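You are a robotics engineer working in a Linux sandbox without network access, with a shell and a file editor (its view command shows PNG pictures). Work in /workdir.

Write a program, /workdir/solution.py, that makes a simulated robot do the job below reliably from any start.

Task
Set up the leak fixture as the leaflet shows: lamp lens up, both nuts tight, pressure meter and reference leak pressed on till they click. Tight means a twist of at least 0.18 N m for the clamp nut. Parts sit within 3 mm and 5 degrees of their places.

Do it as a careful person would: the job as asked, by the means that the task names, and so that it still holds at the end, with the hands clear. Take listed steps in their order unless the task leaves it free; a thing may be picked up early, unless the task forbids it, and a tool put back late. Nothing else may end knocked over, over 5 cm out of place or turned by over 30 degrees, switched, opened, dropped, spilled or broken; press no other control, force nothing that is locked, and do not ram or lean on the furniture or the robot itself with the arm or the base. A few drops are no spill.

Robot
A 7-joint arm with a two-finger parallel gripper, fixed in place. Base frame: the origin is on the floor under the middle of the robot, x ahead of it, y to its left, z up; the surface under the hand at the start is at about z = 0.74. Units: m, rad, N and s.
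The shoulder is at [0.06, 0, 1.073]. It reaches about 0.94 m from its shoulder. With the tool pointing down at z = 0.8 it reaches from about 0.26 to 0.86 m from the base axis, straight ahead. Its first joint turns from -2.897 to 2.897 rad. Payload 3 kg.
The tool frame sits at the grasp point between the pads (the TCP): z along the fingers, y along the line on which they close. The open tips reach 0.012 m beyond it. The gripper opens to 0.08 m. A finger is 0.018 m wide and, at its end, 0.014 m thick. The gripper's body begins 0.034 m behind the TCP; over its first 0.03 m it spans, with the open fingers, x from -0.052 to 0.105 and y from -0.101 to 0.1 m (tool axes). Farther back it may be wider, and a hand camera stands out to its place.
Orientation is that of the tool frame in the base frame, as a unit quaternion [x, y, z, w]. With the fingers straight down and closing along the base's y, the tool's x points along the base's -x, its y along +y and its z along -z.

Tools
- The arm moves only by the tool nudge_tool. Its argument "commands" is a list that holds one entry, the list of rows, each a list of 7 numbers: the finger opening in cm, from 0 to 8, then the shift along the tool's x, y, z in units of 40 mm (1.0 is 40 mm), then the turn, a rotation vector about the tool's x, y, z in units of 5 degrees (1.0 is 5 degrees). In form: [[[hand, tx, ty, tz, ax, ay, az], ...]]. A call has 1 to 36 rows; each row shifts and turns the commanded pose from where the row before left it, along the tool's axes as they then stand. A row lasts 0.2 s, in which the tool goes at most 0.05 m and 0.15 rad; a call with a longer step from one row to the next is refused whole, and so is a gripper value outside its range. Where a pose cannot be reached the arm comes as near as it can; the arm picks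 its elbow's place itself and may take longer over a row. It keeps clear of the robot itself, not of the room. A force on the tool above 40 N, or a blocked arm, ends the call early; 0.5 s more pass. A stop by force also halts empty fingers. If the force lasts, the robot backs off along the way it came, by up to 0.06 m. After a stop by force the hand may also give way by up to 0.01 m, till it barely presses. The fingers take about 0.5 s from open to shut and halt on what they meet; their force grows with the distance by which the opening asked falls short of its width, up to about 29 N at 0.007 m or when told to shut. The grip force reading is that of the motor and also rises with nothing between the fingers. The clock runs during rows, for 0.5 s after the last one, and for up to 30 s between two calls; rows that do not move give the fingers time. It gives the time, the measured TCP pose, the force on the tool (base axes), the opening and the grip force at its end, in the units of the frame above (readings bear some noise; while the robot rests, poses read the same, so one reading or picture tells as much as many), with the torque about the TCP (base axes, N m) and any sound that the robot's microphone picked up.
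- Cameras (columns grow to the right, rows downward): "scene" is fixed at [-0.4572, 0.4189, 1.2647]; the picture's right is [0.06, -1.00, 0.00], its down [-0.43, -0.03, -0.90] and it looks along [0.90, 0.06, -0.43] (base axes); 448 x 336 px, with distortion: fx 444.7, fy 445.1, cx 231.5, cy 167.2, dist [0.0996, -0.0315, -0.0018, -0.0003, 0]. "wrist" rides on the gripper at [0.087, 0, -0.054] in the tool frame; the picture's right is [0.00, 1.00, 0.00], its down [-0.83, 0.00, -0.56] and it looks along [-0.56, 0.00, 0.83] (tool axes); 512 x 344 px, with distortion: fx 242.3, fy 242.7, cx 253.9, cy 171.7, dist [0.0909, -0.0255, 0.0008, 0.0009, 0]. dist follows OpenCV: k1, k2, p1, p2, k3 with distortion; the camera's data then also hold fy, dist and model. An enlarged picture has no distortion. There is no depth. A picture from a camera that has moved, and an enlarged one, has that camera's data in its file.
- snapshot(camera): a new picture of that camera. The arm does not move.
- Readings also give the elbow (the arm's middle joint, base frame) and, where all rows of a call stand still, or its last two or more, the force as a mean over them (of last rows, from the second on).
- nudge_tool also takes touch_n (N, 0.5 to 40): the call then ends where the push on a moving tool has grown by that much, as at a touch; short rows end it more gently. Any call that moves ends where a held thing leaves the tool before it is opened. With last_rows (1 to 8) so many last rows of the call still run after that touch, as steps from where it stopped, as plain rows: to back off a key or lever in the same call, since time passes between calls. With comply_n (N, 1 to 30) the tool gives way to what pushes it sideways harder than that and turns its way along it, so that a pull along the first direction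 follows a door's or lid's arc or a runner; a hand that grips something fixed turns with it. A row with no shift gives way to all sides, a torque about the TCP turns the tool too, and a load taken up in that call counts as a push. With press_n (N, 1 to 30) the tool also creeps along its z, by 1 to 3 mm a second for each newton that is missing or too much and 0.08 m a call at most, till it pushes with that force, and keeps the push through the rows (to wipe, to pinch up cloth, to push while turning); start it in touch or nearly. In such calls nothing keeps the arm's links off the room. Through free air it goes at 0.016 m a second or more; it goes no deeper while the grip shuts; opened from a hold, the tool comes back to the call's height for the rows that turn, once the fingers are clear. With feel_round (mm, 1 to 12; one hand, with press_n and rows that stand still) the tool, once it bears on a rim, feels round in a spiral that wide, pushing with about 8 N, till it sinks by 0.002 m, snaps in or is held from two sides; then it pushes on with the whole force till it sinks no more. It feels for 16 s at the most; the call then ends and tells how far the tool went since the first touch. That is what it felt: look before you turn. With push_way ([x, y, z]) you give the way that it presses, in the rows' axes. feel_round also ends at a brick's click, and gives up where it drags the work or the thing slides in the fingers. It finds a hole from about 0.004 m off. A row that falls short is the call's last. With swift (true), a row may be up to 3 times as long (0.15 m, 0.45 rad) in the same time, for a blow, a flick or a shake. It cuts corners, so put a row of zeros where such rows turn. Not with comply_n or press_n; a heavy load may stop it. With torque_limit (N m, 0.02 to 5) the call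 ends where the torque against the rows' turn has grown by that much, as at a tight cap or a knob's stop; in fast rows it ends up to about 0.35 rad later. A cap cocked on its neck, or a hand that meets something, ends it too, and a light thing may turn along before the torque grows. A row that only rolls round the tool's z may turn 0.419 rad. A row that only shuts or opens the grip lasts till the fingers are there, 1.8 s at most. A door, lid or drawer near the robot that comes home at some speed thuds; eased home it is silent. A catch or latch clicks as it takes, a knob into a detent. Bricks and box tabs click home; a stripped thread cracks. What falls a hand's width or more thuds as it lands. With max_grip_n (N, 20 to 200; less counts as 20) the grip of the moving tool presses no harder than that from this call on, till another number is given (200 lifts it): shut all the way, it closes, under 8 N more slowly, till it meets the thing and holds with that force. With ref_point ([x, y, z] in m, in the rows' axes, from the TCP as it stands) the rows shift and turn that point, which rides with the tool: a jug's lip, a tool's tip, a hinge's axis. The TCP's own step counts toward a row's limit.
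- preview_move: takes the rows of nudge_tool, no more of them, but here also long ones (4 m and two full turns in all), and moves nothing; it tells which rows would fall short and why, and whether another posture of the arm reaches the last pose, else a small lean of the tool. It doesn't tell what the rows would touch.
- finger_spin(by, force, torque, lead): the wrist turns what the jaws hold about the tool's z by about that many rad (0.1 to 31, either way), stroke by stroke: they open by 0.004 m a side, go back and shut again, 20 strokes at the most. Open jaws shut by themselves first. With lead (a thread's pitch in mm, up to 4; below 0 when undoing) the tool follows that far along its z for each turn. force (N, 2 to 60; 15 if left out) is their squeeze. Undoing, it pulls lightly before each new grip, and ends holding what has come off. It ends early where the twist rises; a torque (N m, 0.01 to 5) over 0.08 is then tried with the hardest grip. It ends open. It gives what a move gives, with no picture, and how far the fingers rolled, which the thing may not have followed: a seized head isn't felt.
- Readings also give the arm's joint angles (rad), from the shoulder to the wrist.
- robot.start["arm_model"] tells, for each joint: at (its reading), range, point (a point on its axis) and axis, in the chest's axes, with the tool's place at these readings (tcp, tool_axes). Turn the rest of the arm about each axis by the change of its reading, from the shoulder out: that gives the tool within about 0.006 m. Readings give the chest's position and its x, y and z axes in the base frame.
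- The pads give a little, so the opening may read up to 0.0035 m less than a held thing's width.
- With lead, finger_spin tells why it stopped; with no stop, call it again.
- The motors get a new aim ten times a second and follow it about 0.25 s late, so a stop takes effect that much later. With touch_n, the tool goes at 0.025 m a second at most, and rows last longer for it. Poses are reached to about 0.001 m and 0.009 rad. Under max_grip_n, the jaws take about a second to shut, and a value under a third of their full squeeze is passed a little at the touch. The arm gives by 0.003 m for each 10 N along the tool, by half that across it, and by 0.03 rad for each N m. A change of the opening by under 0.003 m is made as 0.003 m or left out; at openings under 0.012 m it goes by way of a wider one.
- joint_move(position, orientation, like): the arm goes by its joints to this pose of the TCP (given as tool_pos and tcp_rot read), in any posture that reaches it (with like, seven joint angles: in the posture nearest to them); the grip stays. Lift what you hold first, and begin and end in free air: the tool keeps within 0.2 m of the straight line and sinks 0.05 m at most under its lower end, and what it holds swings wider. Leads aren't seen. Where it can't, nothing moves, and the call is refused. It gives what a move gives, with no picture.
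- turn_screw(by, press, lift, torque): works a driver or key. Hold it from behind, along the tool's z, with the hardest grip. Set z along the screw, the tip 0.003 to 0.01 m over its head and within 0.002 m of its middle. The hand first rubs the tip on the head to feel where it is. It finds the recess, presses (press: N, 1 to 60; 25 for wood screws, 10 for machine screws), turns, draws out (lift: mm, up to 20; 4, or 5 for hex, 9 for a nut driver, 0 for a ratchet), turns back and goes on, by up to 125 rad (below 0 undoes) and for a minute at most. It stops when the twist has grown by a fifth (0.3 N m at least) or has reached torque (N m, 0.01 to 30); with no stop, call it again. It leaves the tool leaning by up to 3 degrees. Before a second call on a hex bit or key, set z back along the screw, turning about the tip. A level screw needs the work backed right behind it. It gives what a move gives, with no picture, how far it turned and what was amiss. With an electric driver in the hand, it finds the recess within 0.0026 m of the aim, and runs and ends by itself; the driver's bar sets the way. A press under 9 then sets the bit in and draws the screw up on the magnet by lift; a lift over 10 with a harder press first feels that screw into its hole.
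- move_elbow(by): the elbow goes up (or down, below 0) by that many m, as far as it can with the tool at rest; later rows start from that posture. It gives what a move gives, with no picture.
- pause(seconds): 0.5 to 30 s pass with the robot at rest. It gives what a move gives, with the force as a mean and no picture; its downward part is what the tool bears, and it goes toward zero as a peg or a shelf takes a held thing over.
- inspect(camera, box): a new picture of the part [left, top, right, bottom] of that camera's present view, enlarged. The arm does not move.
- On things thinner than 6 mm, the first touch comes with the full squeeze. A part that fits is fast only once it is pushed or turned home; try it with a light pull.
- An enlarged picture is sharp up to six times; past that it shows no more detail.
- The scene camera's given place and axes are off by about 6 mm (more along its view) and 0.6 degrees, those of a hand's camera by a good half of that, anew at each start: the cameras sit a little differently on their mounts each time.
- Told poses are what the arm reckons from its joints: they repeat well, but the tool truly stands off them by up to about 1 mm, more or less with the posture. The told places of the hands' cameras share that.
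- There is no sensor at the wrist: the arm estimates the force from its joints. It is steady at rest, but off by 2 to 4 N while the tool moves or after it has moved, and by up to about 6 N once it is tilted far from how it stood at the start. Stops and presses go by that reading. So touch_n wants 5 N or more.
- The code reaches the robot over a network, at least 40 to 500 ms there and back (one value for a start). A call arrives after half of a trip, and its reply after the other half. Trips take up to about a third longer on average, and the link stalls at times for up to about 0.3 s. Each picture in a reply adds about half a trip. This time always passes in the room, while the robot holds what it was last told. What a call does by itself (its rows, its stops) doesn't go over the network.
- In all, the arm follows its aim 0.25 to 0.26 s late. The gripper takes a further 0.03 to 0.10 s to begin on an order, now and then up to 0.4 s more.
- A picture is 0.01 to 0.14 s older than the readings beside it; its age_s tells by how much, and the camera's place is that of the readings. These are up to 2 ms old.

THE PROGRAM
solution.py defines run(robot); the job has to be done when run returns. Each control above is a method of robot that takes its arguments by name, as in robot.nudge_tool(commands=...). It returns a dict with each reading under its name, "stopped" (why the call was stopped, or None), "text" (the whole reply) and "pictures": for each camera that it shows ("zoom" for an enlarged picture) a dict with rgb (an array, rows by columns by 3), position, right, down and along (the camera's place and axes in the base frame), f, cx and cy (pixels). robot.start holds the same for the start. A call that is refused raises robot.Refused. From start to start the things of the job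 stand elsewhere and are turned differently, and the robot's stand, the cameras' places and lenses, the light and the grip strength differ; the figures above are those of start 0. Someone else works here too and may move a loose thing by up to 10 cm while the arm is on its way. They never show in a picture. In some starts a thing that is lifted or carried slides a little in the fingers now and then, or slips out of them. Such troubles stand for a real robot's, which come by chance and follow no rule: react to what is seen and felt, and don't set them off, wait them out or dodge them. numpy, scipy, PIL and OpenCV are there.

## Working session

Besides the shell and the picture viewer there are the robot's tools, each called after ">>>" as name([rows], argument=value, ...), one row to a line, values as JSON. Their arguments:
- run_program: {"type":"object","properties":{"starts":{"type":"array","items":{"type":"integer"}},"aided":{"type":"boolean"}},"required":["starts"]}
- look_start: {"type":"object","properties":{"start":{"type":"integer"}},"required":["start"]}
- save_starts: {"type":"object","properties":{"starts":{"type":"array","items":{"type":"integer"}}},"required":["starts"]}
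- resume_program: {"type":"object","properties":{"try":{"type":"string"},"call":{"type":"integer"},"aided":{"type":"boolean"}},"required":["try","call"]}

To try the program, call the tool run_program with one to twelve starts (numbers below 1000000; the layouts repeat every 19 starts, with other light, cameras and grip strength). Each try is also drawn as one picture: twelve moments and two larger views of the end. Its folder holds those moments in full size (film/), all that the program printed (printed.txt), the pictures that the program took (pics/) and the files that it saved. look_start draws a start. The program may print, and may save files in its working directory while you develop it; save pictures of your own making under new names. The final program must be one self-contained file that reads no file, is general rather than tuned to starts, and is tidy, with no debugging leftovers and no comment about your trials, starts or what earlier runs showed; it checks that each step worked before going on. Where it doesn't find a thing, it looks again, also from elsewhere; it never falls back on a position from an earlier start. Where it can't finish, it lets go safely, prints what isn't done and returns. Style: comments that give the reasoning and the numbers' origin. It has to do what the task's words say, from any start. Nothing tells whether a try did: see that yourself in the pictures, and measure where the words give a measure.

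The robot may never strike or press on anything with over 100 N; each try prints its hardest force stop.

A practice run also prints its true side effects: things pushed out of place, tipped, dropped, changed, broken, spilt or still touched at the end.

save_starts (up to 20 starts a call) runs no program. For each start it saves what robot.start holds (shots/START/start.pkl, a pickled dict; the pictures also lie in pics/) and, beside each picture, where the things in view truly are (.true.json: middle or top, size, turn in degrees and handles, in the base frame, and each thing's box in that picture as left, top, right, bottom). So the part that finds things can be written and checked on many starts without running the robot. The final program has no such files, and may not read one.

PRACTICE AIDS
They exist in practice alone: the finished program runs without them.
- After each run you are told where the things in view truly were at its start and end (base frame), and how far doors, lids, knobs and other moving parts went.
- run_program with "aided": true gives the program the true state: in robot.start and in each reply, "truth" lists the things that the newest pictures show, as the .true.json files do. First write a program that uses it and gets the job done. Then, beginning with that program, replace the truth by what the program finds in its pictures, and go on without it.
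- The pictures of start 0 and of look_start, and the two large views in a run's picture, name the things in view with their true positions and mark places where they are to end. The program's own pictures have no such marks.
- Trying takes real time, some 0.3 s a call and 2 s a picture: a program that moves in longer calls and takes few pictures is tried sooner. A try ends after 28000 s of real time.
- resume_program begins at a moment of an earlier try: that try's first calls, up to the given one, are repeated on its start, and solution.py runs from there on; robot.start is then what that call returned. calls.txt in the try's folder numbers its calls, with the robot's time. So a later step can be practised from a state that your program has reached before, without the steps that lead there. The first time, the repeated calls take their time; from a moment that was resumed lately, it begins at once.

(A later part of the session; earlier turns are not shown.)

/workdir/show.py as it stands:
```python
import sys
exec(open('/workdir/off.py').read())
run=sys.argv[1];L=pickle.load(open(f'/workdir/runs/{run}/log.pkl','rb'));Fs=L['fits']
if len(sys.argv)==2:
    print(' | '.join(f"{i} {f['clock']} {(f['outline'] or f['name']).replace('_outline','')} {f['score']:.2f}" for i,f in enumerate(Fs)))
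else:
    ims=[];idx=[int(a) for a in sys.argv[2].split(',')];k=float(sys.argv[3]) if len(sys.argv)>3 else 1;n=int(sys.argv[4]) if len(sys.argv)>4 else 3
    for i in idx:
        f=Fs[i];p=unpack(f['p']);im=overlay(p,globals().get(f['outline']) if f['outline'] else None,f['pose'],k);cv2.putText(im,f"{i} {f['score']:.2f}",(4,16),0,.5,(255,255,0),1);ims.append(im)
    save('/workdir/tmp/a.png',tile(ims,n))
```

>>> run_program(starts=[50,56,39,54,51,43,45,49,53,52,55,38])

```text
start 50: the program ran to its end; ended at 937 s after 326 calls; force stops 1, the hardest at 40 N; side effects: none; picture: runs/035_start50/film.png
truly, at the start (base frame, m): nylon nest middle [0.237, 0.509, 0.758], turned -103.0 degrees; seal ring middle [0.303, 0.826, 0.755], turned 138.0 degrees; deck lamp middle [0.416, 0.324, 0.757], turned 111.0 degrees; test bell middle [0.332, 0.619, 0.755], turned 64.0 degrees; clamp bar middle [0.672, 0.335, 0.747], turned 130.0 degrees; pressure meter middle [0.754, 0.398, 0.759], turned 131.0 degrees; reference leak middle [0.699, 0.512, 0.751], turned -12.0 degrees; clamp nut middle [0.627, 0.282, 0.75], turned 141.0 degrees; clamp nut middle [0.688, 0.436, 0.75], turned 68.0 degrees
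truly, at the end (base frame, m): nylon nest middle [0.506, 0.506, 0.778], turned -45.0 degrees; seal ring middle [0.507, 0.505, 0.788], turned 66.0 degrees; deck lamp middle [0.507, 0.505, 0.792], turned 154.0 degrees; test bell middle [0.506, 0.505, 0.806], turned 75.0 degrees; clamp bar middle [0.507, 0.506, 0.829], turned -45.0 degrees; pressure meter middle [0.412, 0.525, 0.788], turned 41.0 degrees; reference leak middle [0.525, 0.412, 0.79], turned -18.0 degrees; clamp nut middle [0.456, 0.555, 0.846], turned 131.0 degrees; clamp nut middle [0.555, 0.456, 0.846], turned 72.0 degrees
fit the nest: it slipped out of the fingers
The fixture is set up.

start 56: the program ran to its end; ended at 896 s after 304 calls; force stops 0; side effects: none; picture: runs/035_start56/film.png
truly, at the start (base frame, m): nylon nest middle [0.413, 0.63, 0.758], turned -141.0 degrees; seal ring middle [0.362, 0.726, 0.755], turned 169.0 degrees; deck lamp middle [0.534, 0.578, 0.757], turned -4.0 degrees; test bell middle [0.344, 0.492, 0.755], turned -43.0 degrees; clamp bar middle [0.86, 0.35, 0.747], turned 129.0 degrees; pressure meter middle [0.692, 0.468, 0.759], turned 31.0 degrees; reference leak middle [0.709, 0.188, 0.751], turned 24.0 degrees; clamp nut middle [0.53, 0.126, 0.75], turned -129.0 degrees; clamp nut middle [0.826, 0.22, 0.75], turned -48.0 degrees
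truly, at the end (base frame, m): nylon nest middle [0.576, 0.435, 0.778], turned 135.0 degrees; seal ring middle [0.576, 0.436, 0.788], turned 84.0 degrees; deck lamp middle [0.575, 0.435, 0.792], turned -49.0 degrees; test bell middle [0.576, 0.435, 0.806], turned -96.0 degrees; clamp bar middle [0.575, 0.435, 0.829], turned 135.0 degrees; pressure meter middle [0.483, 0.455, 0.788], turned 18.0 degrees; reference leak middle [0.596, 0.342, 0.79], turned -40.0 degrees; clamp nut middle [0.527, 0.484, 0.846], turned -123.0 degrees; clamp nut middle [0.626, 0.385, 0.846], turned -67.0 degrees
The fixture is set up.

start 39: the program ran to its end; ended at 901 s after 340 calls; force stops 0; side effects: none; picture: runs/035_start39/film.png
truly, at the start (base frame, m): nylon nest middle [0.365, 0.572, 0.758], turned -93.0 degrees; seal ring middle [0.214, 0.558, 0.755], turned 172.0 degrees; deck lamp middle [0.383, 0.462, 0.757], turned -45.0 degrees; test bell middle [0.455, 0.7, 0.755], turned -66.0 degrees; clamp bar middle [0.66, 0.292, 0.747], turned 33.0 degrees; pressure meter middle [0.715, 0.448, 0.759], turned 133.0 degrees; reference leak middle [0.773, 0.263, 0.751], turned 22.0 degrees; clamp nut middle [0.912, 0.25, 0.75], turned -119.0 degrees; clamp nut middle [0.831, 0.242, 0.75], turned 118.0 degrees
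truly, at the end (base frame, m): nylon nest middle [0.577, 0.435, 0.778], turned -45.0 degrees; seal ring middle [0.577, 0.435, 0.788], turned 85.0 degrees; deck lamp middle [0.576, 0.435, 0.792], turned -98.0 degrees; test bell middle [0.577, 0.435, 0.806], turned -115.0 degrees; clamp bar middle [0.576, 0.436, 0.829], turned -45.0 degrees; pressure meter middle [0.483, 0.455, 0.788], turned 136.0 degrees; reference leak middle [0.596, 0.342, 0.79], turned 117.0 degrees; clamp nut middle [0.626, 0.385, 0.846], turned -22.0 degrees; clamp nut middle [0.527, 0.484, 0.846], turned 120.0 degrees
fit the bell: it has to be taken another way
fit the reference leak: it slipped out of the fingers
The fixture is set up.

start 54: the program ran to its end; ended at 934 s after 310 calls; force stops 1, the hardest at 40 N; side effects: none; picture: runs/035_start54/film.png
truly, at the start (base frame, m): nylon nest middle [0.455, 0.556, 0.758], turned -160.0 degrees; seal ring middle [0.367, 0.665, 0.755], turned 136.0 degrees; deck lamp middle [0.434, 0.35, 0.757], turned -44.0 degrees; test bell middle [0.726, 0.484, 0.755], turned 148.0 degrees; clamp bar middle [0.826, 0.362, 0.747], turned -33.0 degrees; pressure meter middle [0.849, 0.165, 0.759], turned 169.0 degrees; reference leak middle [0.744, 0.238, 0.751], turned 56.0 degrees; clamp nut middle [0.658, 0.221, 0.75], turned 128.0 degrees; clamp nut middle [0.683, 0.049, 0.75], turned 120.0 degrees
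truly, at the end (base frame, m): nylon nest middle [0.612, 0.4, 0.778], turned 135.0 degrees; seal ring middle [0.612, 0.401, 0.788], turned 91.0 degrees; deck lamp middle [0.611, 0.399, 0.792], turned -81.0 degrees; test bell middle [0.612, 0.399, 0.806], turned 135.0 degrees; clamp bar middle [0.613, 0.399, 0.829], turned -45.0 degrees; pressure meter middle [0.518, 0.419, 0.788], turned -165.0 degrees; reference leak middle [0.631, 0.306, 0.79], turned -64.0 degrees; clamp nut middle [0.661, 0.35, 0.846], turned 75.0 degrees; clamp nut middle [0.562, 0.449, 0.846], turned 138.0 degrees
The fixture is set up.

start 51: the program ran to its end; ended at 401 s after 338 calls; force stops 0; side effects: none; picture: runs/035_start51/film.png
truly, at the start (base frame, m): nylon nest middle [0.385, 0.378, 0.758], turned -163.0 degrees; seal ring middle [0.183, 0.633, 0.755], turned 170.0 degrees; deck lamp middle [0.402, 0.602, 0.757], turned -60.0 degrees; test bell middle [0.34, 0.773, 0.755], turned 47.0 degrees; clamp bar middle [0.848, 0.348, 0.747], turned -24.0 degrees; pressure meter middle [0.762, 0.151, 0.759], turned -147.0 degrees; reference leak middle [0.555, 0.137, 0.751], turned 177.0 degrees; clamp nut middle [0.428, 0.249, 0.75], turned -179.0 degrees; clamp nut middle [0.679, 0.195, 0.75], turned -75.0 degrees
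truly, at the end (base frame, m): nylon nest middle [0.541, 0.47, 0.778], turned 135.0 degrees; seal ring middle [0.541, 0.469, 0.788], turned -179.0 degrees; deck lamp middle [0.542, 0.47, 0.792], turned -56.0 degrees; test bell middle [0.54, 0.471, 0.806], turned -45.0 degrees; clamp bar middle [0.541, 0.471, 0.829], turned 135.0 degrees; pressure meter middle [0.762, 0.151, 0.759], turned -147.0 degrees; reference leak middle [0.555, 0.137, 0.751], turned 177.0 degrees; clamp nut middle [0.491, 0.52, 0.853], turned -162.0 degrees; clamp nut middle [0.67, 0.249, 0.75], turned 0.0 degrees
fit the nut on the red side: it slipped out of the fingers
fit the nut on the red side: it is not where it was
fit the nut on the red side: it sits badly in the fingers
fit the nut on the red side: it is not where it was
fit the nut on the red side: it sits badly in the fingers
fit the nut on the red side: it sits badly in the fingers
fit the nut on the red side: it sits badly in the fingers
fit the nut on the red side: it is not where it was
fit the nut on the red side: it sits badly in the fingers
fit the nut on the red side: it is not where it was
fit the nut on the red side: it is not where it was
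fit the nut on the red side: it is not where it was
Stopped: 12 tries came to nothing. Not done: fit the nut on the red side; tighten the nut on the blue side; tighten the nut on the red side; retighten the nut on the blue side; fit the pressure meter; fit the reference leak.

start 43: the program ran to its end; ended at 776 s after 311 calls; force stops 0; side effects: none; picture: runs/035_start43/film.png
truly, at the start (base frame, m): nylon nest middle [0.477, 0.686, 0.758], turned -26.0 degrees; seal ring middle [0.273, 0.516, 0.755], turned 108.0 degrees; deck lamp middle [0.422, 0.542, 0.757], turned 156.0 degrees; test bell middle [0.61, 0.566, 0.755], turned -77.0 degrees; clamp bar middle [0.804, 0.37, 0.747], turned -65.0 degrees; pressure meter middle [0.631, 0.207, 0.759], turned 153.0 degrees; reference leak middle [0.793, 0.055, 0.751], turned 177.0 degrees; clamp nut middle [0.715, 0.231, 0.75], turned 0.0 degrees; clamp nut middle [0.698, 0.485, 0.75], turned -120.0 degrees; seal rest middle [0.273, 0.516, 0.746], turned 18.0 degrees
truly, at the end (base frame, m): nylon nest middle [0.576, 0.435, 0.778], turned -45.0 degrees; seal ring middle [0.576, 0.435, 0.788], turned 91.0 degrees; deck lamp middle [0.575, 0.434, 0.792], turned 135.0 degrees; test bell middle [0.575, 0.434, 0.806], turned -90.0 degrees; clamp bar middle [0.577, 0.435, 0.829], turned -45.0 degrees; pressure meter middle [0.483, 0.455, 0.788], turned -49.0 degrees; reference leak middle [0.596, 0.342, 0.79], turned -40.0 degrees; clamp nut middle [0.527, 0.484, 0.846], turned -1.0 degrees; clamp nut middle [0.626, 0.385, 0.846], turned 19.0 degrees
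The fixture is set up.

start 45: the program ran to its end; ended at 820 s after 322 calls; force stops 0; side effects: none; picture: runs/035_start45/film.png
truly, at the start (base frame, m): nylon nest middle [0.598, 0.676, 0.758], turned -37.0 degrees; seal ring middle [0.339, 0.506, 0.755], turned 125.0 degrees; deck lamp middle [0.411, 0.395, 0.757], turned 3.0 degrees; test bell middle [0.471, 0.495, 0.755], turned 176.0 degrees; clamp bar middle [0.822, 0.123, 0.747], turned -108.0 degrees; pressure meter middle [0.669, 0.43, 0.759], turned -41.0 degrees; reference leak middle [0.551, 0.164, 0.751], turned -172.0 degrees; clamp nut middle [0.573, 0.514, 0.75], turned 106.0 degrees; clamp nut middle [0.719, 0.171, 0.75], turned -2.0 degrees; seal rest middle [0.339, 0.506, 0.746], turned 35.0 degrees
truly, at the end (base frame, m): nylon nest middle [0.647, 0.365, 0.778], turned -45.0 degrees; seal ring middle [0.647, 0.365, 0.788], turned 98.0 degrees; deck lamp middle [0.646, 0.365, 0.792], turned -41.0 degrees; test bell middle [0.646, 0.364, 0.806], turned 131.0 degrees; clamp bar middle [0.646, 0.364, 0.829], turned 135.0 degrees; pressure meter middle [0.554, 0.384, 0.788], turned 74.0 degrees; reference leak middle [0.667, 0.271, 0.79], turned -48.0 degrees; clamp nut middle [0.697, 0.315, 0.846], turned 40.0 degrees; clamp nut middle [0.598, 0.414, 0.846], turned 2.0 degrees
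The fixture is set up.

start 49: the program ran to its end; ended at 795 s after 309 calls; force stops 0; side effects: none; picture: runs/035_start49/film.png
truly, at the start (base frame, m): nylon nest middle [0.225, 0.494, 0.758], turned 98.0 degrees; seal ring middle [0.09, 0.712, 0.755], turned 146.0 degrees; deck lamp middle [-0.002, 0.774, 0.757], turned 79.0 degrees; test bell middle [0.077, 0.841, 0.755], turned 133.0 degrees; clamp bar middle [0.666, 0.467, 0.747], turned -140.0 degrees; pressure meter middle [0.455, 0.379, 0.759], turned -48.0 degrees; reference leak middle [0.542, 0.543, 0.751], turned 142.0 degrees; clamp nut middle [0.741, 0.441, 0.75], turned -24.0 degrees; clamp nut middle [0.416, 0.453, 0.75], turned 91.0 degrees
truly, at the end (base frame, m): nylon nest middle [0.364, 0.647, 0.778], turned 135.0 degrees; seal ring middle [0.364, 0.647, 0.788], turned 177.0 degrees; deck lamp middle [0.364, 0.646, 0.792], turned 73.0 degrees; test bell middle [0.364, 0.647, 0.806], turned 144.0 degrees; clamp bar middle [0.365, 0.647, 0.829], turned -45.0 degrees; pressure meter middle [0.271, 0.667, 0.788], turned 104.0 degrees; reference leak middle [0.384, 0.554, 0.79], turned -18.0 degrees; clamp nut middle [0.414, 0.598, 0.846], turned -30.0 degrees; clamp nut middle [0.315, 0.696, 0.846], turned 65.0 degrees
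The fixture is set up.

start 53: the program ran to its end; ended at 894 s after 301 calls; force stops 0; side effects: none; picture: runs/035_start53/film.png
truly, at the start (base frame, m): nylon nest middle [0.53, 0.605, 0.758], turned 0.0 degrees; seal ring middle [0.362, 0.757, 0.755], turned 98.0 degrees; deck lamp middle [0.759, 0.364, 0.757], turned -156.0 degrees; test bell middle [0.424, 0.669, 0.755], turned 158.0 degrees; clamp bar middle [0.753, 0.143, 0.747], turned 60.0 degrees; pressure meter middle [0.736, 0.272, 0.759], turned 158.0 degrees; reference leak middle [0.855, 0.256, 0.751], turned 72.0 degrees; clamp nut middle [0.718, 0.454, 0.75], turned -169.0 degrees; clamp nut middle [0.481, 0.347, 0.75], turned -3.0 degrees
truly, at the end (base frame, m): nylon nest middle [0.576, 0.435, 0.778], turned -45.0 degrees; seal ring middle [0.577, 0.436, 0.788], turned -179.0 degrees; deck lamp middle [0.575, 0.435, 0.792], turned -177.0 degrees; test bell middle [0.576, 0.435, 0.806], turned 105.0 degrees; clamp bar middle [0.576, 0.435, 0.829], turned -45.0 degrees; pressure meter middle [0.483, 0.455, 0.788], turned -7.0 degrees; reference leak middle [0.596, 0.342, 0.79], turned -61.0 degrees; clamp nut middle [0.626, 0.385, 0.846], turned -15.0 degrees; clamp nut middle [0.527, 0.484, 0.846], turned -12.0 degrees
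fit the reference leak: it slipped out of the fingers
The fixture is set up.

start 52: the program ran to its end; ended at 817 s after 307 calls; force stops 0; side effects: none; picture: runs/035_start52/film.png
truly, at the start (base frame, m): nylon nest middle [0.406, 0.564, 0.758], turned 24.0 degrees; seal ring middle [0.304, 0.676, 0.755], turned 131.0 degrees; deck lamp middle [0.639, 0.516, 0.757], turned -40.0 degrees; test bell middle [0.49, 0.655, 0.755], turned 75.0 degrees; clamp bar middle [0.517, 0.267, 0.747], turned 124.0 degrees; pressure meter middle [0.416, 0.374, 0.759], turned -22.0 degrees; reference leak middle [0.734, 0.467, 0.751], turned -125.0 degrees; clamp nut middle [0.781, 0.421, 0.75], turned 122.0 degrees; clamp nut middle [0.643, 0.278, 0.75], turned -139.0 degrees; seal rest middle [0.304, 0.676, 0.746], turned 41.0 degrees
truly, at the end (base frame, m): nylon nest middle [0.577, 0.435, 0.778], turned -45.0 degrees; seal ring middle [0.577, 0.435, 0.788], turned 98.0 degrees; deck lamp middle [0.576, 0.434, 0.792], turned -78.0 degrees; test bell middle [0.578, 0.434, 0.806], turned 23.0 degrees; clamp bar middle [0.576, 0.435, 0.829], turned -45.0 degrees; pressure meter middle [0.483, 0.455, 0.788], turned 109.0 degrees; reference leak middle [0.596, 0.342, 0.79], turned -64.0 degrees; clamp nut middle [0.626, 0.385, 0.846], turned 71.0 degrees; clamp nut middle [0.527, 0.484, 0.846], turned 150.0 degrees
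The fixture is set up.

start 55: the program ran to its end; ended at 876 s after 316 calls; force stops 0; side effects: none; picture: runs/035_start55/film.png
truly, at the start (base frame, m): nylon nest middle [0.374, 0.587, 0.758], turned -168.0 degrees; seal ring middle [0.387, 0.732, 0.755], turned 105.0 degrees; deck lamp middle [0.523, 0.62, 0.757], turned 59.0 degrees; test bell middle [0.158, 0.629, 0.755], turned -67.0 degrees; clamp bar middle [0.485, 0.219, 0.747], turned 173.0 degrees; pressure meter middle [0.462, 0.36, 0.759], turned 145.0 degrees; reference leak middle [0.76, 0.413, 0.751], turned -19.0 degrees; clamp nut middle [0.664, 0.523, 0.75], turned 81.0 degrees; clamp nut middle [0.74, 0.263, 0.75], turned -49.0 degrees; seal rest middle [0.387, 0.732, 0.746], turned 15.0 degrees
truly, at the end (base frame, m): nylon nest middle [0.541, 0.47, 0.778], turned 135.0 degrees; seal ring middle [0.541, 0.47, 0.788], turned 179.0 degrees; deck lamp middle [0.54, 0.471, 0.792], turned 14.0 degrees; test bell middle [0.54, 0.47, 0.806], turned -136.0 degrees; clamp bar middle [0.54, 0.47, 0.829], turned 135.0 degrees; pressure meter middle [0.448, 0.49, 0.788], turned -69.0 degrees; reference leak middle [0.561, 0.377, 0.79], turned -48.0 degrees; clamp nut middle [0.59, 0.421, 0.846], turned -130.0 degrees; clamp nut middle [0.491, 0.52, 0.846], turned -43.0 degrees
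fit the bar: it is not where it was
The fixture is set up.

start 38: the program ran to its end; ended at 176 s after 114 calls; force stops 0; side effects: none; picture: runs/035_start38/film.png
truly, at the start (base frame, m): nylon nest middle [0.302, 0.602, 0.758], turned 61.0 degrees; seal ring middle [0.233, 0.748, 0.755], turned 157.0 degrees; deck lamp middle [0.132, 0.661, 0.757], turned 36.0 degrees; test bell middle [0.455, 0.704, 0.755], turned -133.0 degrees; clamp bar middle [0.805, 0.28, 0.747], turned 77.0 degrees; pressure meter middle [0.607, 0.147, 0.759], turned 138.0 degrees; reference leak middle [0.595, 0.336, 0.751], turned 59.0 degrees; clamp nut middle [0.644, 0.577, 0.75], turned 132.0 degrees; clamp nut middle [0.697, 0.521, 0.75], turned -71.0 degrees
truly, at the end (base frame, m): nylon nest middle [0.506, 0.506, 0.778], turned -45.0 degrees; seal ring middle [0.507, 0.505, 0.788], turned 170.0 degrees; deck lamp middle [0.132, 0.661, 0.757], turned 36.0 degrees; test bell middle [0.455, 0.704, 0.755], turned -133.0 degrees; clamp bar middle [0.805, 0.28, 0.747], turned 77.0 degrees; pressure meter middle [0.607, 0.147, 0.759], turned 138.0 degrees; reference leak middle [0.595, 0.336, 0.751], turned 59.0 degrees; clamp nut middle [0.644, 0.577, 0.75], turned 132.0 degrees; clamp nut middle [0.697, 0.521, 0.75], turned -71.0 degrees
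fit the seal ring: it does not sit right
fit the seal ring: the fingers did not shut on it
fit the seal ring: it is not where it was
Stopped: the seal ring was not found. Not done: fit the seal ring; fit the lamp; fit the bell; fit the bar; fit the nut on the blue side; fit the nut on the red side; tighten the nut on the blue side; tighten the nut on the red side; retighten the nut on the blue side; fit the pressure meter; fit the reference leak.
```

```bash
cd /workdir; sed -n '/plan seal/,$p' runs/035_start38/dbg.txt | head -20; python3 show.py 035_start38 | tr '|' '\n' | sed -n '24,60p' | tr '\n' '|'; echo; for s in 50 54; do echo == $s; grep -n -B6 -A3 "force" runs/035_start$s/log.txt | cut -c1-250; done; echo; sed -n '/slipped/,$p' runs/035_start51/dbg.txt | head -20;  python3 show.py 035_start51 | tr '|' '\n' | sed -n '84,110p' | tr '\n' '|'
```

```text
  61.7 plan seal ring True (-1, 0, 12.0) 0.0 10 r 767
  69.0 gauge seal ring [-0.1  0.9 -0.4  0.   0.   0. ] 0.94
  79.0 closed 4.3 22.5 [1.2 0.7 1. ]
  87.3 fixture [-0.55 -0.62 -0.47 -0.11 -0.16  0.03] 0.88
 101.4 hold 0.78 [-0.  -0.3 -0.5  0.9 -0.5 -0. ]
 101.4 hook 7.1 [ 0.7 -1.3 12.5 -8.  -0.6  0.1]
 106.2 PLACED seal ring [-0.1 -1.2 12.7 -7.8  0.6  0.1] 0.64
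 106.2 TROUBLE it does not sit right
 108.7 plan seal ring True (-1, 0, 12.0) 0.0 18 r 674
 113.5 gauge seal ring [-0.7 -1.  -0.2 -2.3  4.   0.5] 0.57
 122.9 closed 0.0 0.0 [-0.4  1.3  0.1]
 124.2 TROUBLE the fingers did not shut on it
 126.3 plan seal ring True (-1, 0, 12.0) 0.0 20 r 673
 131.0 gauge seal ring [ 1.  -0.8 -1.3  0.7  0.1 -0. ] 0.08
 131.0 TROUBLE it is not where it was
 23 24.5 meter 0.00 | 24 24.5 lamp 0.00 | 25 24.5 bell 0.00 | 26 24.5 meter 0.00 | 27 32.8 nest 0.96 | 28 38.0 nest 0.79 | 29 41.7 nest 0.79 | 30 49.5 nest 0.80 | 31 49.5 fixture 0.94 | 32 57.2 nest 0.82 | 33 61.7 nest 0.93 | 34 61.7 nest 0.93 | 35 69.0 ring 0.94 | 36 69.0 ring 0.22 | 37 80.5 ring 0.93 | 38 87.3 ring 0.91 | 39 87.3 fixture 0.88 | 40 101.4 ring 0.78 | 41 101.4 ring 0.78 | 42 106.2 ring 0.00 | 43 106.2 ring 0.64 | 44 113.5 ring 0.57 | 45 131.0 ring 0.08 | 46 149.4 lamp 0.00 | 47 149.4 bell 0.00 | 48 149.4 meter 0.00|
== 50
123- 138.1 #93 nudge_tool {} 14 -> 142.5 0.0412 42.0 [-0.3, -1.6, -2.2] [0.19, 0.03, 0.01] q4 1.7 
124- 142.5 hold [-1.45  0.11 33.64] [-0.22  0.02  0.14 -0.01 -0.09 -0.  ] 0.9 41.2
125- 142.5 fixture [-0.41 -0.23  0.1  -0.13 -0.22 -0.03] 0.9
126- 142.5 #96 nudge_tool {} 3 -> 145.0 0.0412 41.8 [0.3, -0.2, -0.8] [0.16, 0.16, -0.02] q4 1.702 
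127- 145.0 line_up [-0.1   0.35  0.24]
128- 145.0 free [ 0.3 -0.2 -0.8]
129: 145.0 #98 nudge_tool {'press_n': 12, 'push_way': [-0.006283958586022482, 0.0031931231535505897, 0.9999751576059355], 'comply_n': 5} 14 -> 147.6 0.0412 42.3 [1.6, 0.7, -0.9] [0.09, 0.27, -0.02] q4 1.691 stops so far: 1, the hardest at 40 N | stop
130- 147.6 stop [-0.2  0.1 22.6 -0.1 -0.3  0.2] [ 1.6  0.7 -0.9]
131- 147.6 #99 nudge_tool {'press_n': 12, 'push_way': [-0.0013227645579144745, 0.001500867501415818, 0.9999979988433313], 'comply_n': 5} 8 -> 150.2 0.0412 42.0 [-0.7, -1.8, 11.4] [-0.04, 0.39, 0.02] q4 1.686 stops so far: 1, the hardest at 40 N
132- 150.2 hold [-1.02  0.11 33.45] [ 0.35  0.   -0.19  0.02  0.17  0.  ] 0.77 41.2
--
271- 295.3 stop [ 0.2 -0.7  2.1  0.2  0.1  0.4] [ 0.3  0.1 -1.1]
272- 295.3 fixture [ 0.28  0.24  0.    0.14  0.05 -0.08] 0.95
273- 295.3 #198 nudge_tool {} 8 -> 298.3 0.0415 0.0 [-1.4, -0.3, -0.7] [0.17, -0.07, 0.02] q4 1.662 stops so far: 1, the hardest at 40 N
274- 298.3 line_up [ 0.99 -0.97  0.1 ]
275- 298.3 #200 nudge_tool {} 1 -> 299.9 0.0415 0.2 [-2.0, -1.0, -0.9] [0.2, -0.08, -0.04] q4 1.663 stops so far: 1, the hardest at 40 N
276- 299.9 line_up [-0.2   0.02 -0.2 ]
277: 299.9 #202 finger_spin {'by': 31, 'force': 15, 'torque': 0.3, 'lead': 1.25}  -> 365.0 0.0477 0.2 [1.2, -0.7, -0.9] [0.24, 0.23, -0.06] q4 1.672 stops so far: 1, the hardest at 40 N | fingers rolled: 17.802 | strokes: 7
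278- 365.0 spun 17.802 False 4.0 0.97 stops so far: 1, the hardest at 40 N | fingers rolled: 17.802 | strokes: 7
279- 365.0 #204 nudge_tool {} 36 -> 373.7 0.0477 0.1 [0.7, -1.1, -0.8] [0.26, 0.21, -0.06] q4 1.676 stops so far: 1, the hardest at 40 N
280- 373.7 #205 nudge_tool {} 36 -> 381.7 0.0477 0.2 [0.0, 0.1, -1.9] [0.02, 0.11, -0.05] q4 1.67 stops so far: 1, the hardest at 40 N
281- 381.7 #206 nudge_tool {} 36 -> 389.8 0.0477 0.1 [2.8, -0.6, -1.7] [0.2, 0.43, 0.03] q4 1.672 stops so far: 1, the hardest at 40 N
282- 389.8 #207 nudge_tool {} 18 -> 394.2 0.0477 0.0 [2.3, 0.3, -1.5] [0.14, 0.38, -0.02] q4 1.669 stops so far: 1, the hardest at 40 N
283- 394.2 line_up [-0.19 -0.22  1.5 ]
284- 394.2 #209 nudge_tool {} 1 -> 395.8 0.0477 0.2 [1.9, -0.8, -2.9] [0.25, 0.32, -0.03] q4 1.674 stops so far: 1, the hardest at 40 N
285- 395.8 line_up [0.19 0.57 0.36]
286: 395.8 #211 finger_spin {'by': 31, 'force': 15, 'torque': 0.3, 'lead': 1.25}  -> 462.9 0.0477 0.1 [1.1, -0.1, -1.4] [0.19, 0.35, 0.07] q4 1.667 stops so far: 1, the hardest at 40 N | fingers rolled: 17.802 | strokes: 7
287- 462.9 spun 17.802 False 0.2 0.98 stops so far: 1, the hardest at 40 N | fingers rolled: 17.802 | strokes: 7
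288- 462.9 #213 nudge_tool {} 36 -> 471.6 0.0477 0.0 [1.5, -0.8, -1.4] [0.12, 0.36, -0.02] q4 1.67 stops so far: 1, the hardest at 40 N
289- 471.6 #214 nudge_tool {} 36 -> 479.6 0.0477 0.1 [1.9, -1.1, -1.1] [0.21, 0.36, -0.09] q4 1.674 stops so far: 1, the hardest at 40 N
290- 479.6 #215 nudge_tool {} 36 -> 487.7 0.0477 0.0 [0.1, 0.6, -0.8] [-0.05, 0.2, -0.05] q4 1.667 stops so far: 1, the hardest at 40 N
291- 487.7 #216 nudge_tool {} 18 -> 492.1 0.0477 0.0 [1.9, -1.7, -0.8] [0.21, 0.34, -0.03] q4 1.667 stops so far: 1, the hardest at 40 N
292- 492.1 line_up [ 0.36 -0.6  -0.17]
293- 492.1 #218 nudge_tool {} 1 -> 493.7 0.0477 0.0 [1.8, -1.1, -0.6] [0.19, 0.33, -0.04] q4 1.67 stops so far: 1, the hardest at 40 N
294- 493.7 line_up [0.34 0.08 0.18]
295: 493.7 #220 finger_spin {'by': 31, 'force': 15, 'torque': 0.3, 'lead': 1.25}  -> 519.9 0.0477 0.0 [-0.3, -0.9, -1.4] [0.14, 0.05, -0.08] q4 1.658 stops so far: 1, the hardest at 40 N | fingers rolled: 2.164 | strokes: 4 | stopped: the twist at th
296- 519.9 spun 2.164 True -0.2 1.0 stops so far: 1, the hardest at 40 N | fingers rolled: 2.164 | strokes: 4 | stopped: the twist at the wrist rose to the torque asked for
297- 519.9 #222 nudge_tool {} 5 -> 522.4 0.0477 0.0 [2.8, 0.5, -1.5] [-0.08, 0.43, -0.09] q4 1.66 stops so far: 1, the hardest at 40 N
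298- 522.4 CHECKPOINT 9 222
--
300- 522.4 #223 nudge_tool {} 8 -> 524.9 0.0418 0.2 [0.9, -0.8, -0.6] [0.01, 0.2, 0.0] q4 1.707 stops so far: 1, the hardest at 40 N
301- 524.9 fixture [-0.06 -0.36  0.05 -0.04 -0.08  0.06] 0.93
302- 524.9 #225 nudge_tool {} 9 -> 528.0 0.0418 0.0 [0.5, -1.2, -1.2] [0.15, 0.16, 0.16] q4 1.71 stops so far: 1, the hardest at 40 N
303- 528.0 line_up [-0.69  0.31  0.11]
304- 528.0 #227 nudge_tool {} 1 -> 529.5 0.0418 0.1 [0.6, -0.6, -1.9] [0.13, 0.17, 0.14] q4 1.71 stops so far: 1, the hardest at 40 N
305- 529.5 line_up [ 0.23 -0.5   0.03]
306: 529.5 #229 finger_spin {'by': 31, 'force': 15, 'torque': 0.3, 'lead': 1.25}  -> 595.0 0.048 0.1 [0.2, -0.9, -1.3] [0.17, 0.09, -0.1] q4 1.726 stops so far: 1, the hardest at 40 N | fingers rolled: 17.802 | strokes: 7
307- 595.0 spun 17.802 False 3.6 1.0 stops so far: 1, the hardest at 40 N | fingers rolled: 17.802 | strokes: 7
308- 595.0 #231 nudge_tool {} 36 -> 603.7 0.048 0.0 [1.5, 0.1, -0.6] [0.06, 0.36, -0.01] q4 1.723 stops so far: 1, the hardest at 40 N
309- 603.7 #232 nudge_tool {} 36 -> 611.8 0.048 0.0 [2.2, -1.3, -1.5] [0.25, 0.3, -0.16] q4 1.717 stops so far: 1, the hardest at 40 N
310- 611.8 #233 nudge_tool {} 36 -> 619.8 0.048 0.1 [2.9, -0.4, -1.2] [0.1, 0.39, -0.1] q4 1.714 stops so far: 1, the hardest at 40 N
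311- 619.8 #234 nudge_tool {} 18 -> 624.2 0.048 0.0 [3.4, 1.3, -1.3] [-0.12, 0.51, -0.15] q4 1.712 stops so far: 1, the hardest at 40 N
312- 624.2 line_up [ 0.4   0.39 -0.49]
313: 624.2 #236 finger_spin {'by': 31, 'force': 15, 'torque': 0.3, 'lead': 1.25}  -> 690.0 0.048 0.0 [2.1, -0.6, -1.5] [0.09, 0.39, -0.02] q4 1.712 stops so far: 1, the hardest at 40 N | fingers rolled: 17.977 | strokes: 7
314- 690.0 spun 17.977 False 0.2 1.0 stops so far: 1, the hardest at 40 N | fingers rolled: 17.977 | strokes: 7
315- 690.0 #238 nudge_tool {} 36 -> 698.7 0.048 0.0 [1.6, -1.4, -0.4] [0.26, 0.25, -0.09] q4 1.71 stops so far: 1, the hardest at 40 N
316- 698.7 #239 nudge_tool {} 36 -> 706.8 0.048 0.0 [0.7, 0.4, -1.7] [0.09, 0.22, -0.02] q4 1.719 stops so far: 1, the hardest at 40 N
317- 706.8 #240 nudge_tool {} 36 -> 714.9 0.048 0.1 [0.9, -1.1, -1.5] [0.2, 0.32, -0.04] q4 1.719 stops so far: 1, the hardest at 40 N
318- 714.9 #241 nudge_tool {} 28 -> 721.3 0.048 0.0 [1.0, -1.0, -2.7] [0.17, 0.29, 0.01] q4 1.717 stops so far: 1, the hardest at 40 N
319- 721.3 line_up [-0.46  0.55 -0.55]
320- 721.3 #243 nudge_tool {} 1 -> 722.9 0.048 0.0 [1.1, -1.4, -2.7] [0.23, 0.28, 0.03] q4 1.717 stops so far: 1, the hardest at 40 N
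321- 722.9 line_up [ 0.34  0.05 -0.65]
322: 722.9 #245 finger_spin {'by': 31, 'force': 15, 'torque': 0.3, 'lead': 1.25}  -> 748.4 0.0477 0.0 [1.1, 0.4, -0.6] [0.06, 0.22, 0.09] q4 1.714 stops so far: 1, the hardest at 40 N | fingers rolled: 2.339 | strokes: 4 | stopped: the twist at the w
323- 748.4 spun 2.339 True -0.2 1.0 stops so far: 1, the hardest at 40 N | fingers rolled: 2.339 | strokes: 4 | stopped: the twist at the wrist rose to the torque asked for
324- 748.4 #247 nudge_tool {} 5 -> 750.9 0.0477 0.1 [1.2, 0.3, -0.8] [0.03, 0.32, -0.11] q4 1.714 stops so far: 1, the hardest at 40 N
325- 750.9 CHECKPOINT 10 247
326- 750.9 travel [157 154 151]
327- 750.9 #248 nudge_tool {} 6 -> 753.0 0.0418 0.0 [1.5, -0.5, -0.6] [0.27, 0.3, -0.13] q4 1.667 stops so far: 1, the hardest at 40 N
328- 753.0 fixture [-0.27  0.28 -0.23  0.06  0.12 -0.04] 0.98
329- 753.0 #250 nudge_tool {} 9 -> 756.2 0.0418 0.1 [0.8, 0.7, -2.0] [0.0, 0.31, -0.04] q4 1.667 stops so far: 1, the hardest at 40 N
330- 756.2 line_up [ 0.02 -0.6  -0.26]
331: 756.2 #252 finger_spin {'by': 31, 'force': 15, 'torque': 0.3, 'lead': 1.25}  -> 783.2 0.0477 0.0 [2.3, 0.6, -2.4] [0.15, 0.46, -0.04] q4 1.658 stops so far: 1, the hardest at 40 N | fingers rolled: 2.094 | strokes: 4 | stopped: the twist at the 
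332- 783.2 spun 2.094 True 0.0 0.98 stops so far: 1, the hardest at 40 N | fingers rolled: 2.094 | strokes: 4 | stopped: the twist at the wrist rose to the torque asked for
333- 783.2 #254 nudge_tool {} 5 -> 785.7 0.0477 0.1 [2.0, 0.2, -1.1] [0.14, 0.4, -0.11] q4 1.66 stops so far: 1, the hardest at 40 N
334- 785.7 CHECKPOINT 11 254
--
383- 863.8 hold [19.8  -0.25  3.14] [ 0.3  -0.01 -0.16  0.01  0.07  0.05] 0.94 20.8
384- 863.8 identify [('lamp', 0.0), ('bell', 0.0), ('pressure meter', 0.11)] [933.8 169.7 738.7   0.    0.    0. ]
385- 863.8 identify [('lamp', 0.11), ('bell', 0.39), ('pressure meter', 0.0)] [975.5 179.3 738.2   0.    0.    0. ]
386- 863.8 identify [('lamp', 0.0), ('bell', 0.0), ('pressure meter', 0.28)] [891.3 172.4 738.8   0.    0.    0. ]
387- 863.8 identify [('lamp', 0.0), ('bell', 0.0), ('pressure meter', 0.21)] [767.5 491.  739.6   0.    0.    0. ]
388- 863.8 #294 nudge_tool {} 5 -> 869.3 0.0208 41.4 [-0.9, 0.6, 0.5] [0.01, 0.05, -0.05] q4 1.906 stops so far: 1, the hardest at 40 N
389: 869.3 #295 nudge_tool {'touch_n': 6} 9 -> 872.0 0.0208 41.9 [-1.2, -0.8, 0.1] [0.17, 0.08, 0.04] q4 1.894 stops so far: 1, the hardest at 40 N | stopped in row 9: the force on the tool changed by as much as was asked; the commanded pose now lies
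390- 872.0 stop [-2.2 -0.1 -4.9  0.3 -0.3  0.1] [-1.2 -0.8  0.1]
391- 872.0 #296 nudge_tool {} 1 -> 873.1 0.0208 42.1 [-0.4, -0.8, -0.4] [0.21, 0.18, 0.02] q4 1.899 stops so far: 1, the hardest at 40 N
392- 873.1 #297 nudge_tool {} 1 -> 874.3 0.0319 0.1 [0.0, -0.9, -0.9] [0.24, 0.18, -0.01] q4 1.901 stops so far: 1, the hardest at 40 N
== 54
99- 125.9 #77 nudge_tool {} 14 -> 130.8 0.041 42.2 [-0.9, 0.3, -0.5] [-0.19, -0.06, -0.01] q4 1.669 
100- 130.8 hold [-0.88  0.   33.25] [-0.08 -0.04  0.06 -0.   -0.07 -0.  ] 0.97 41.0
101- 130.8 fixture [-0.07 -0.37 -0.   -0.03  0.   -0.04] 0.96
102- 130.8 #80 nudge_tool {} 3 -> 133.8 0.041 41.4 [-0.5, 0.7, 1.3] [-0.04, 0.09, 0.07] q4 1.667 
103- 133.8 line_up [ 0.26  0.   -1.41]
104- 133.8 free [-0.5  0.7  1.3]
105: 133.8 #82 nudge_tool {'press_n': 12, 'push_way': [-0.007939396634943936, -7.617840222732786e-05, 0.9999684795921939], 'comply_n': 5} 14 -> 137.2 0.041 41.9 [0.1, 1.3, 1.2] [-0.05, 0.03, -0.08] q4 1.662 stops so far: 1, the hardest at 40 N | stop
106- 137.2 stop [ 0.5 -0.2 22.6 -0.1  0.  -0.1] [0.1 1.3 1.2]
107- 137.2 #83 nudge_tool {'press_n': 12, 'push_way': [-0.007940076702779728, -0.0022143480963201455, 0.9999660253450925], 'comply_n': 5} 8 -> 139.7 0.041 41.7 [-1.3, 0.4, 12.0] [-0.37, -0.01, 0.01] q4 1.658 stops so far: 1, the hardest at 40 N
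108- 139.7 hold [-1.31 -0.04 33.43] [-0.32 -0.02  0.19  0.05 -0.25 -0.  ] 0.9 41.0
--
255- 311.9 line_up [ 0.69  0.51 -1.17]
256- 311.9 #189 nudge_tool {} 1 -> 313.9 0.0416 0.1 [-1.3, -0.6, 0.7] [-0.02, -0.06, -0.03] q4 1.71 stops so far: 1, the hardest at 40 N
257- 313.9 line_up [-0.59  0.6  -0.26]
258- 313.9 #191 nudge_tool {} 1 -> 315.8 0.0416 0.0 [-0.9, -1.0, 0.7] [-0.04, -0.15, -0.01] q4 1.707 stops so far: 1, the hardest at 40 N
259- 315.8 line_up [-0.52 -0.38  0.83]
260- 315.8 #193 nudge_tool {} 1 -> 317.7 0.0416 0.0 [-0.4, -0.7, -0.2] [0.03, -0.03, -0.02] q4 1.71 stops so far: 1, the hardest at 40 N
261: 317.7 #194 finger_spin {'by': 31, 'force': 15, 'torque': 0.3, 'lead': 1.25}  -> 383.2 0.0483 0.1 [-0.1, -0.3, -0.4] [0.03, -0.02, 0.13] q4 1.703 stops so far: 1, the hardest at 40 N | fingers rolled: 17.977 | strokes: 7
262- 383.2 spun 17.977 False 4.1 0.98 stops so far: 1, the hardest at 40 N | fingers rolled: 17.977 | strokes: 7
263- 383.2 #196 nudge_tool {} 36 -> 392.3 0.0483 0.2 [1.5, 0.0, -0.3] [0.04, 0.01, 0.07] q4 1.705 stops so far: 1, the hardest at 40 N
264- 392.3 #197 nudge_tool {} 36 -> 400.4 0.0483 0.1 [-0.6, -0.7, 0.2] [0.09, 0.07, 0.04] q4 1.714 stops so far: 1, the hardest at 40 N
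265- 400.4 #198 nudge_tool {} 36 -> 408.7 0.0483 0.0 [-0.2, -0.4, -0.1] [-0.14, -0.08, 0.01] q4 1.717 stops so far: 1, the hardest at 40 N
266- 408.7 #199 nudge_tool {} 29 -> 415.5 0.0483 0.1 [1.0, -1.0, -0.3] [0.07, 0.22, 0.11] q4 1.712 stops so far: 1, the hardest at 40 N
267- 415.5 line_up [-0.16 -0.24 -1.39]
268- 415.5 #201 nudge_tool {} 1 -> 417.5 0.0483 0.0 [1.1, -0.7, 0.1] [0.12, 0.17, 0.08] q4 1.712 stops so far: 1, the hardest at 40 N
269- 417.5 stop [-1.   0.5 -1.2  0.5 -0.1 -0.3] [ 1.1 -0.7  0.1]
270- 417.5 line_up [-0.06 -0.25 -0.21]
271: 417.5 #203 finger_spin {'by': 31, 'force': 15, 'torque': 0.3, 'lead': 1.25}  -> 484.8 0.0477 0.1 [0.2, 0.3, -0.9] [-0.02, 0.1, 0.04] q4 1.686 stops so far: 1, the hardest at 40 N | fingers rolled: 17.977 | strokes: 7
272- 484.8 spun 17.977 False 0.3 0.9 stops so far: 1, the hardest at 40 N | fingers rolled: 17.977 | strokes: 7
273- 484.8 #205 nudge_tool {} 36 -> 493.9 0.0477 0.0 [0.7, -0.1, 1.3] [-0.06, 0.03, 0.09] q4 1.691 stops so far: 1, the hardest at 40 N
274- 493.9 #206 nudge_tool {} 36 -> 502.0 0.0477 0.0 [0.1, -0.8, 0.3] [0.08, -0.03, 0.06] q4 1.703 stops so far: 1, the hardest at 40 N
275- 502.0 #207 nudge_tool {} 36 -> 510.2 0.0477 0.1 [-0.2, -0.7, 0.0] [-0.04, -0.03, 0.07] q4 1.712 stops so far: 1, the hardest at 40 N
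276- 510.2 #208 nudge_tool {} 29 -> 517.1 0.0477 0.1 [0.4, -0.6, 0.7] [0.12, 0.15, -0.03] q4 1.721 stops so far: 1, the hardest at 40 N
277- 517.1 line_up [ 0.02  0.54 -0.53]
278: 517.1 #210 finger_spin {'by': 31, 'force': 15, 'torque': 0.3, 'lead': 1.25}  -> 534.4 0.049 0.0 [0.7, 0.7, 0.5] [0.0, 0.06, 0.01] q4 1.71 stops so far: 1, the hardest at 40 N | fingers rolled: 1.501 | strokes: 3 | stopped: the twist at the wrist
279- 534.4 spun 1.501 True 0.0 0.9 stops so far: 1, the hardest at 40 N | fingers rolled: 1.501 | strokes: 3 | stopped: the twist at the wrist rose to the torque asked for
280- 534.4 #212 nudge_tool {} 5 -> 537.2 0.049 0.0 [-0.3, -0.9, -1.6] [0.05, 0.03, 0.1] q4 1.709 stops so far: 1, the hardest at 40 N
281- 537.2 CHECKPOINT 9 212
282- 537.2 travel [155 155 155 154 154]
283- 537.2 #213 nudge_tool {} 10 -> 540.3 0.0419 0.0 [0.1, 0.3, -0.4] [-0.05, -0.1, 0.17] q4 1.595 stops so far: 1, the hardest at 40 N
284- 540.3 fixture [ 0.19 -0.21  0.63  0.11 -0.05  0.07] 0.94
285- 540.3 #215 nudge_tool {} 9 -> 543.9 0.0419 0.0 [-0.2, 0.4, 1.7] [-0.09, 0.07, 0.01] q4 1.599 stops so far: 1, the hardest at 40 N
286- 543.9 line_up [-0.28 -0.01 -0.45]
287: 543.9 #217 finger_spin {'by': 31, 'force': 15, 'torque': 0.3, 'lead': 1.25}  -> 609.3 0.0478 0.0 [-0.2, -0.7, -1.2] [0.02, -0.14, 0.1] q4 1.58 stops so far: 1, the hardest at 40 N | fingers rolled: 17.802 | strokes: 7
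288- 609.3 spun 17.802 False 3.6 1.0 stops so far: 1, the hardest at 40 N | fingers rolled: 17.802 | strokes: 7
289- 609.3 #219 nudge_tool {} 36 -> 618.2 0.0478 0.1 [0.5, -0.3, -0.6] [0.14, 0.05, 0.02] q4 1.588 stops so far: 1, the hardest at 40 N
290- 618.2 #220 nudge_tool {} 36 -> 626.4 0.0478 0.0 [0.6, -0.5, -0.4] [0.01, 0.23, 0.02] q4 1.599 stops so far: 1, the hardest at 40 N
291- 626.4 #221 nudge_tool {} 36 -> 634.6 0.0478 0.1 [1.0, -0.9, 1.0] [0.06, 0.15, 0.11] q4 1.607 stops so far: 1, the hardest at 40 N
292- 634.6 #222 nudge_tool {} 19 -> 639.4 0.0478 0.0 [-0.3, -0.4, -0.5] [-0.09, 0.0, -0.07] q4 1.606 stops so far: 1, the hardest at 40 N
293- 639.4 line_up [-0.47  0.19 -1.28]
294- 639.4 #224 nudge_tool {} 1 -> 641.3 0.0478 0.1 [0.2, -0.3, -0.2] [-0.1, 0.03, 0.01] q4 1.609 stops so far: 1, the hardest at 40 N
295- 641.3 line_up [0.53 0.1  0.32]
296: 641.3 #226 finger_spin {'by': 31, 'force': 15, 'torque': 0.3, 'lead': 1.25}  -> 707.4 0.0477 0.1 [0.0, 0.8, -1.1] [-0.13, -0.03, 0.02] q4 1.587 stops so far: 1, the hardest at 40 N | fingers rolled: 17.802 | strokes: 7
297- 707.4 spun 17.802 False 0.3 1.0 stops so far: 1, the hardest at 40 N | fingers rolled: 17.802 | strokes: 7
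298- 707.4 #228 nudge_tool {} 36 -> 716.4 0.0477 0.1 [-0.2, 0.1, 0.4] [-0.06, 0.03, 0.13] q4 1.59 stops so far: 1, the hardest at 40 N
299- 716.4 #229 nudge_tool {} 36 -> 724.6 0.0477 0.1 [0.8, 0.3, 0.2] [-0.19, 0.25, 0.03] q4 1.599 stops so far: 1, the hardest at 40 N
300- 724.6 #230 nudge_tool {} 36 -> 732.8 0.0477 0.1 [0.5, -1.2, 0.7] [0.2, 0.01, -0.24] q4 1.599 stops so far: 1, the hardest at 40 N
301- 732.8 #231 nudge_tool {} 19 -> 737.6 0.0477 0.0 [0.3, -1.0, -0.2] [0.17, -0.05, 0.02] q4 1.602 stops so far: 1, the hardest at 40 N
302- 737.6 line_up [-0.12  0.53 -0.17]
303: 737.6 #233 finger_spin {'by': 31, 'force': 15, 'torque': 0.3, 'lead': 1.25}  -> 764.4 0.0477 0.1 [1.0, 1.4, 0.8] [-0.25, 0.09, 0.09] q4 1.59 stops so far: 1, the hardest at 40 N | fingers rolled: 2.583 | strokes: 4 | stopped: the twist at the wr
304- 764.4 spun 2.583 True 0.1 0.92 stops so far: 1, the hardest at 40 N | fingers rolled: 2.583 | strokes: 4 | stopped: the twist at the wrist rose to the torque asked for
305- 764.4 #235 nudge_tool {} 5 -> 767.3 0.0477 0.0 [0.5, 0.9, -0.4] [-0.29, 0.13, -0.03] q4 1.59 stops so far: 1, the hardest at 40 N
306- 767.3 CHECKPOINT 10 235
307- 767.3 travel [154 153 152 151 150 148]
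308- 767.3 #236 nudge_tool {} 13 -> 771.1 0.0418 0.0 [0.2, 0.5, -0.1] [-0.16, 0.03, -0.12] q4 1.709 stops so far: 1, the hardest at 40 N
309- 771.1 fixture [-0.21  0.45 -0.69 -0.14  0.05 -0.08] 0.96
310- 771.1 #238 nudge_tool {} 9 -> 774.6 0.0418 0.1 [0.5, 1.3, 1.1] [0.05, 0.03, 0.1] q4 1.709 stops so far: 1, the hardest at 40 N
311- 774.6 line_up [-0.04  0.16 -0.18]
312: 774.6 #240 finger_spin {'by': 31, 'force': 15, 'torque': 0.3, 'lead': 1.25}  -> 788.3 0.0488 0.0 [0.0, -0.6, 0.7] [-0.06, -0.11, 0.03] q4 1.709 stops so far: 1, the hardest at 40 N | fingers rolled: 0.035 | strokes: 2 | stopped: the twist at the
313- 788.3 spun 0.035 True 0.2 0.92 stops so far: 1, the hardest at 40 N | fingers rolled: 0.035 | strokes: 2 | stopped: the twist at the wrist rose to the torque asked for
314- 788.3 #242 nudge_tool {} 5 -> 791.2 0.0488 0.2 [0.8, 0.0, -1.4] [0.07, 0.02, 0.0] q4 1.707 stops so far: 1, the hardest at 40 N
315- 791.2 CHECKPOINT 11 242
--
363- 848.5 hold [20.78 -0.04  8.24] [-0.16 -0.02  0.27 -0.   -0.28 -0.02] 1.0 20.6
364- 848.5 travel [70 70 70 70 70 70 70]
365- 848.5 #275 nudge_tool {} 22 -> 861.9 0.0206 42.3 [0.1, 0.1, -0.4] [0.14, -0.09, 0.18] q4 1.534 stops so far: 1, the hardest at 40 N
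366- 861.9 hold [20.7  -0.06  8.39] [-0.09 -0.03  0.08 -0.   -0.18  0.02] 1.0 20.6
367- 861.9 #278 nudge_tool {} 5 -> 865.4 0.0206 41.7 [0.8, 0.2, -0.4] [-0.1, -0.02, 0.0] q4 1.504 stops so far: 1, the hardest at 40 N
368- 865.4 stop [-0.4  0.6  1.5  0.1  0.  -0.1] [ 0.8  0.2 -0.4]
369: 865.4 #279 nudge_tool {'touch_n': 6} 8 -> 868.2 0.0206 42.0 [1.6, 0.2, 0.5] [0.11, 0.25, 0.08] q4 1.501 stops so far: 1, the hardest at 40 N | stopped in row 8: the force on the tool changed by as much as was asked; the commanded pose now lies o
370- 868.2 stop [ 0.3  0.5 -3.7  0.1 -0.1 -0.2] [1.6 0.2 0.5]
371- 868.2 #280 nudge_tool {} 1 -> 869.4 0.0206 41.5 [1.7, 0.3, 0.4] [0.1, 0.25, 0.08] q4 1.501 stops so far: 1, the hardest at 40 N
372- 869.4 #281 nudge_tool {} 1 -> 870.9 0.0317 0.0 [1.8, 0.1, 0.0] [0.11, 0.26, 0.09] q4 1.501 stops so far: 1, the hardest at 40 N

 229.6 TROUBLE it slipped out of the fingers
 233.4 plan nut True (0, 0) 0 0 r 657
 236.4 gauge nut [ 1.   0.5  2.7  0.   0.  -3. ] 0.44
 236.4 TROUBLE it is not where it was
 240.5 plan nut True (0, 0) 0 1 r 657
 243.5 gauge nut [ 1.5 -0.  -2.5  0.   0.  -0.2] 0.8
 249.1 closed 31.3 30.7 [0.3 0.4 2. ]
 250.3 hold 0.55 [-0. -0.  0. -0. -0. -0.]
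 250.3 TROUBLE it sits badly in the fingers
 253.8 hold 0.55 [ 0. -0. -0. -0.  0. -0.]
 262.0 gauge nut [-1.4 -2.5 -1.6  0.   0.   5.6] 0.48
 264.9 plan nut True (0, 0) 0 0 r 658
 267.9 gauge nut [ 1.  -0.2  2.8  0.   0.  -3.7] 0.44
 267.9 TROUBLE it is not where it was
 272.5 plan nut True (0, 0) 0 1 r 658
 275.5 gauge nut [ 1.8 -0.1 -2.5  0.   0.  -0.4] 0.78
 281.1 closed 31.3 31.0 [0.3 0.  1. ]
 282.3 hold 0.55 [ 0. -0.  0.  0.  0. -0.]
 282.3 TROUBLE it sits badly in the fingers
 284.7 hold 0.55 [-0. -0.  0. -0.  0. -0.]
 83 200.8 nut 0.97 | 84 204.5 nut 1.00 | 85 209.2 nut 0.96 | 86 209.2 fixture 0.95 | 87 213.3 nut 0.98 | 88 217.3 nut 1.00 | 89 217.3 nut 1.00 | 90 221.6 nut 1.00 | 91 225.5 nut 0.98 | 92 227.9 nut 1.00 | 93 233.4 nut 0.73 | 94 236.4 nut 0.44 | 95 240.5 nut 0.73 | 96 243.5 nut 0.80 | 97 247.4 nut 0.37 | 98 250.3 nut 0.31 | 99 250.3 nut 0.47 | 100 253.8 nut 0.32 | 101 253.8 nut 0.50 | 102 262.0 nut 0.48 | 103 264.9 nut 0.75 | 104 267.9 lamp 0.00 | 105 267.9 bell 0.00 | 106 267.9 meter 0.00 | 107 267.9 lamp 0.00 | 108 267.9 bell 0.00 | 109 267.9 meter 0.00 |
```

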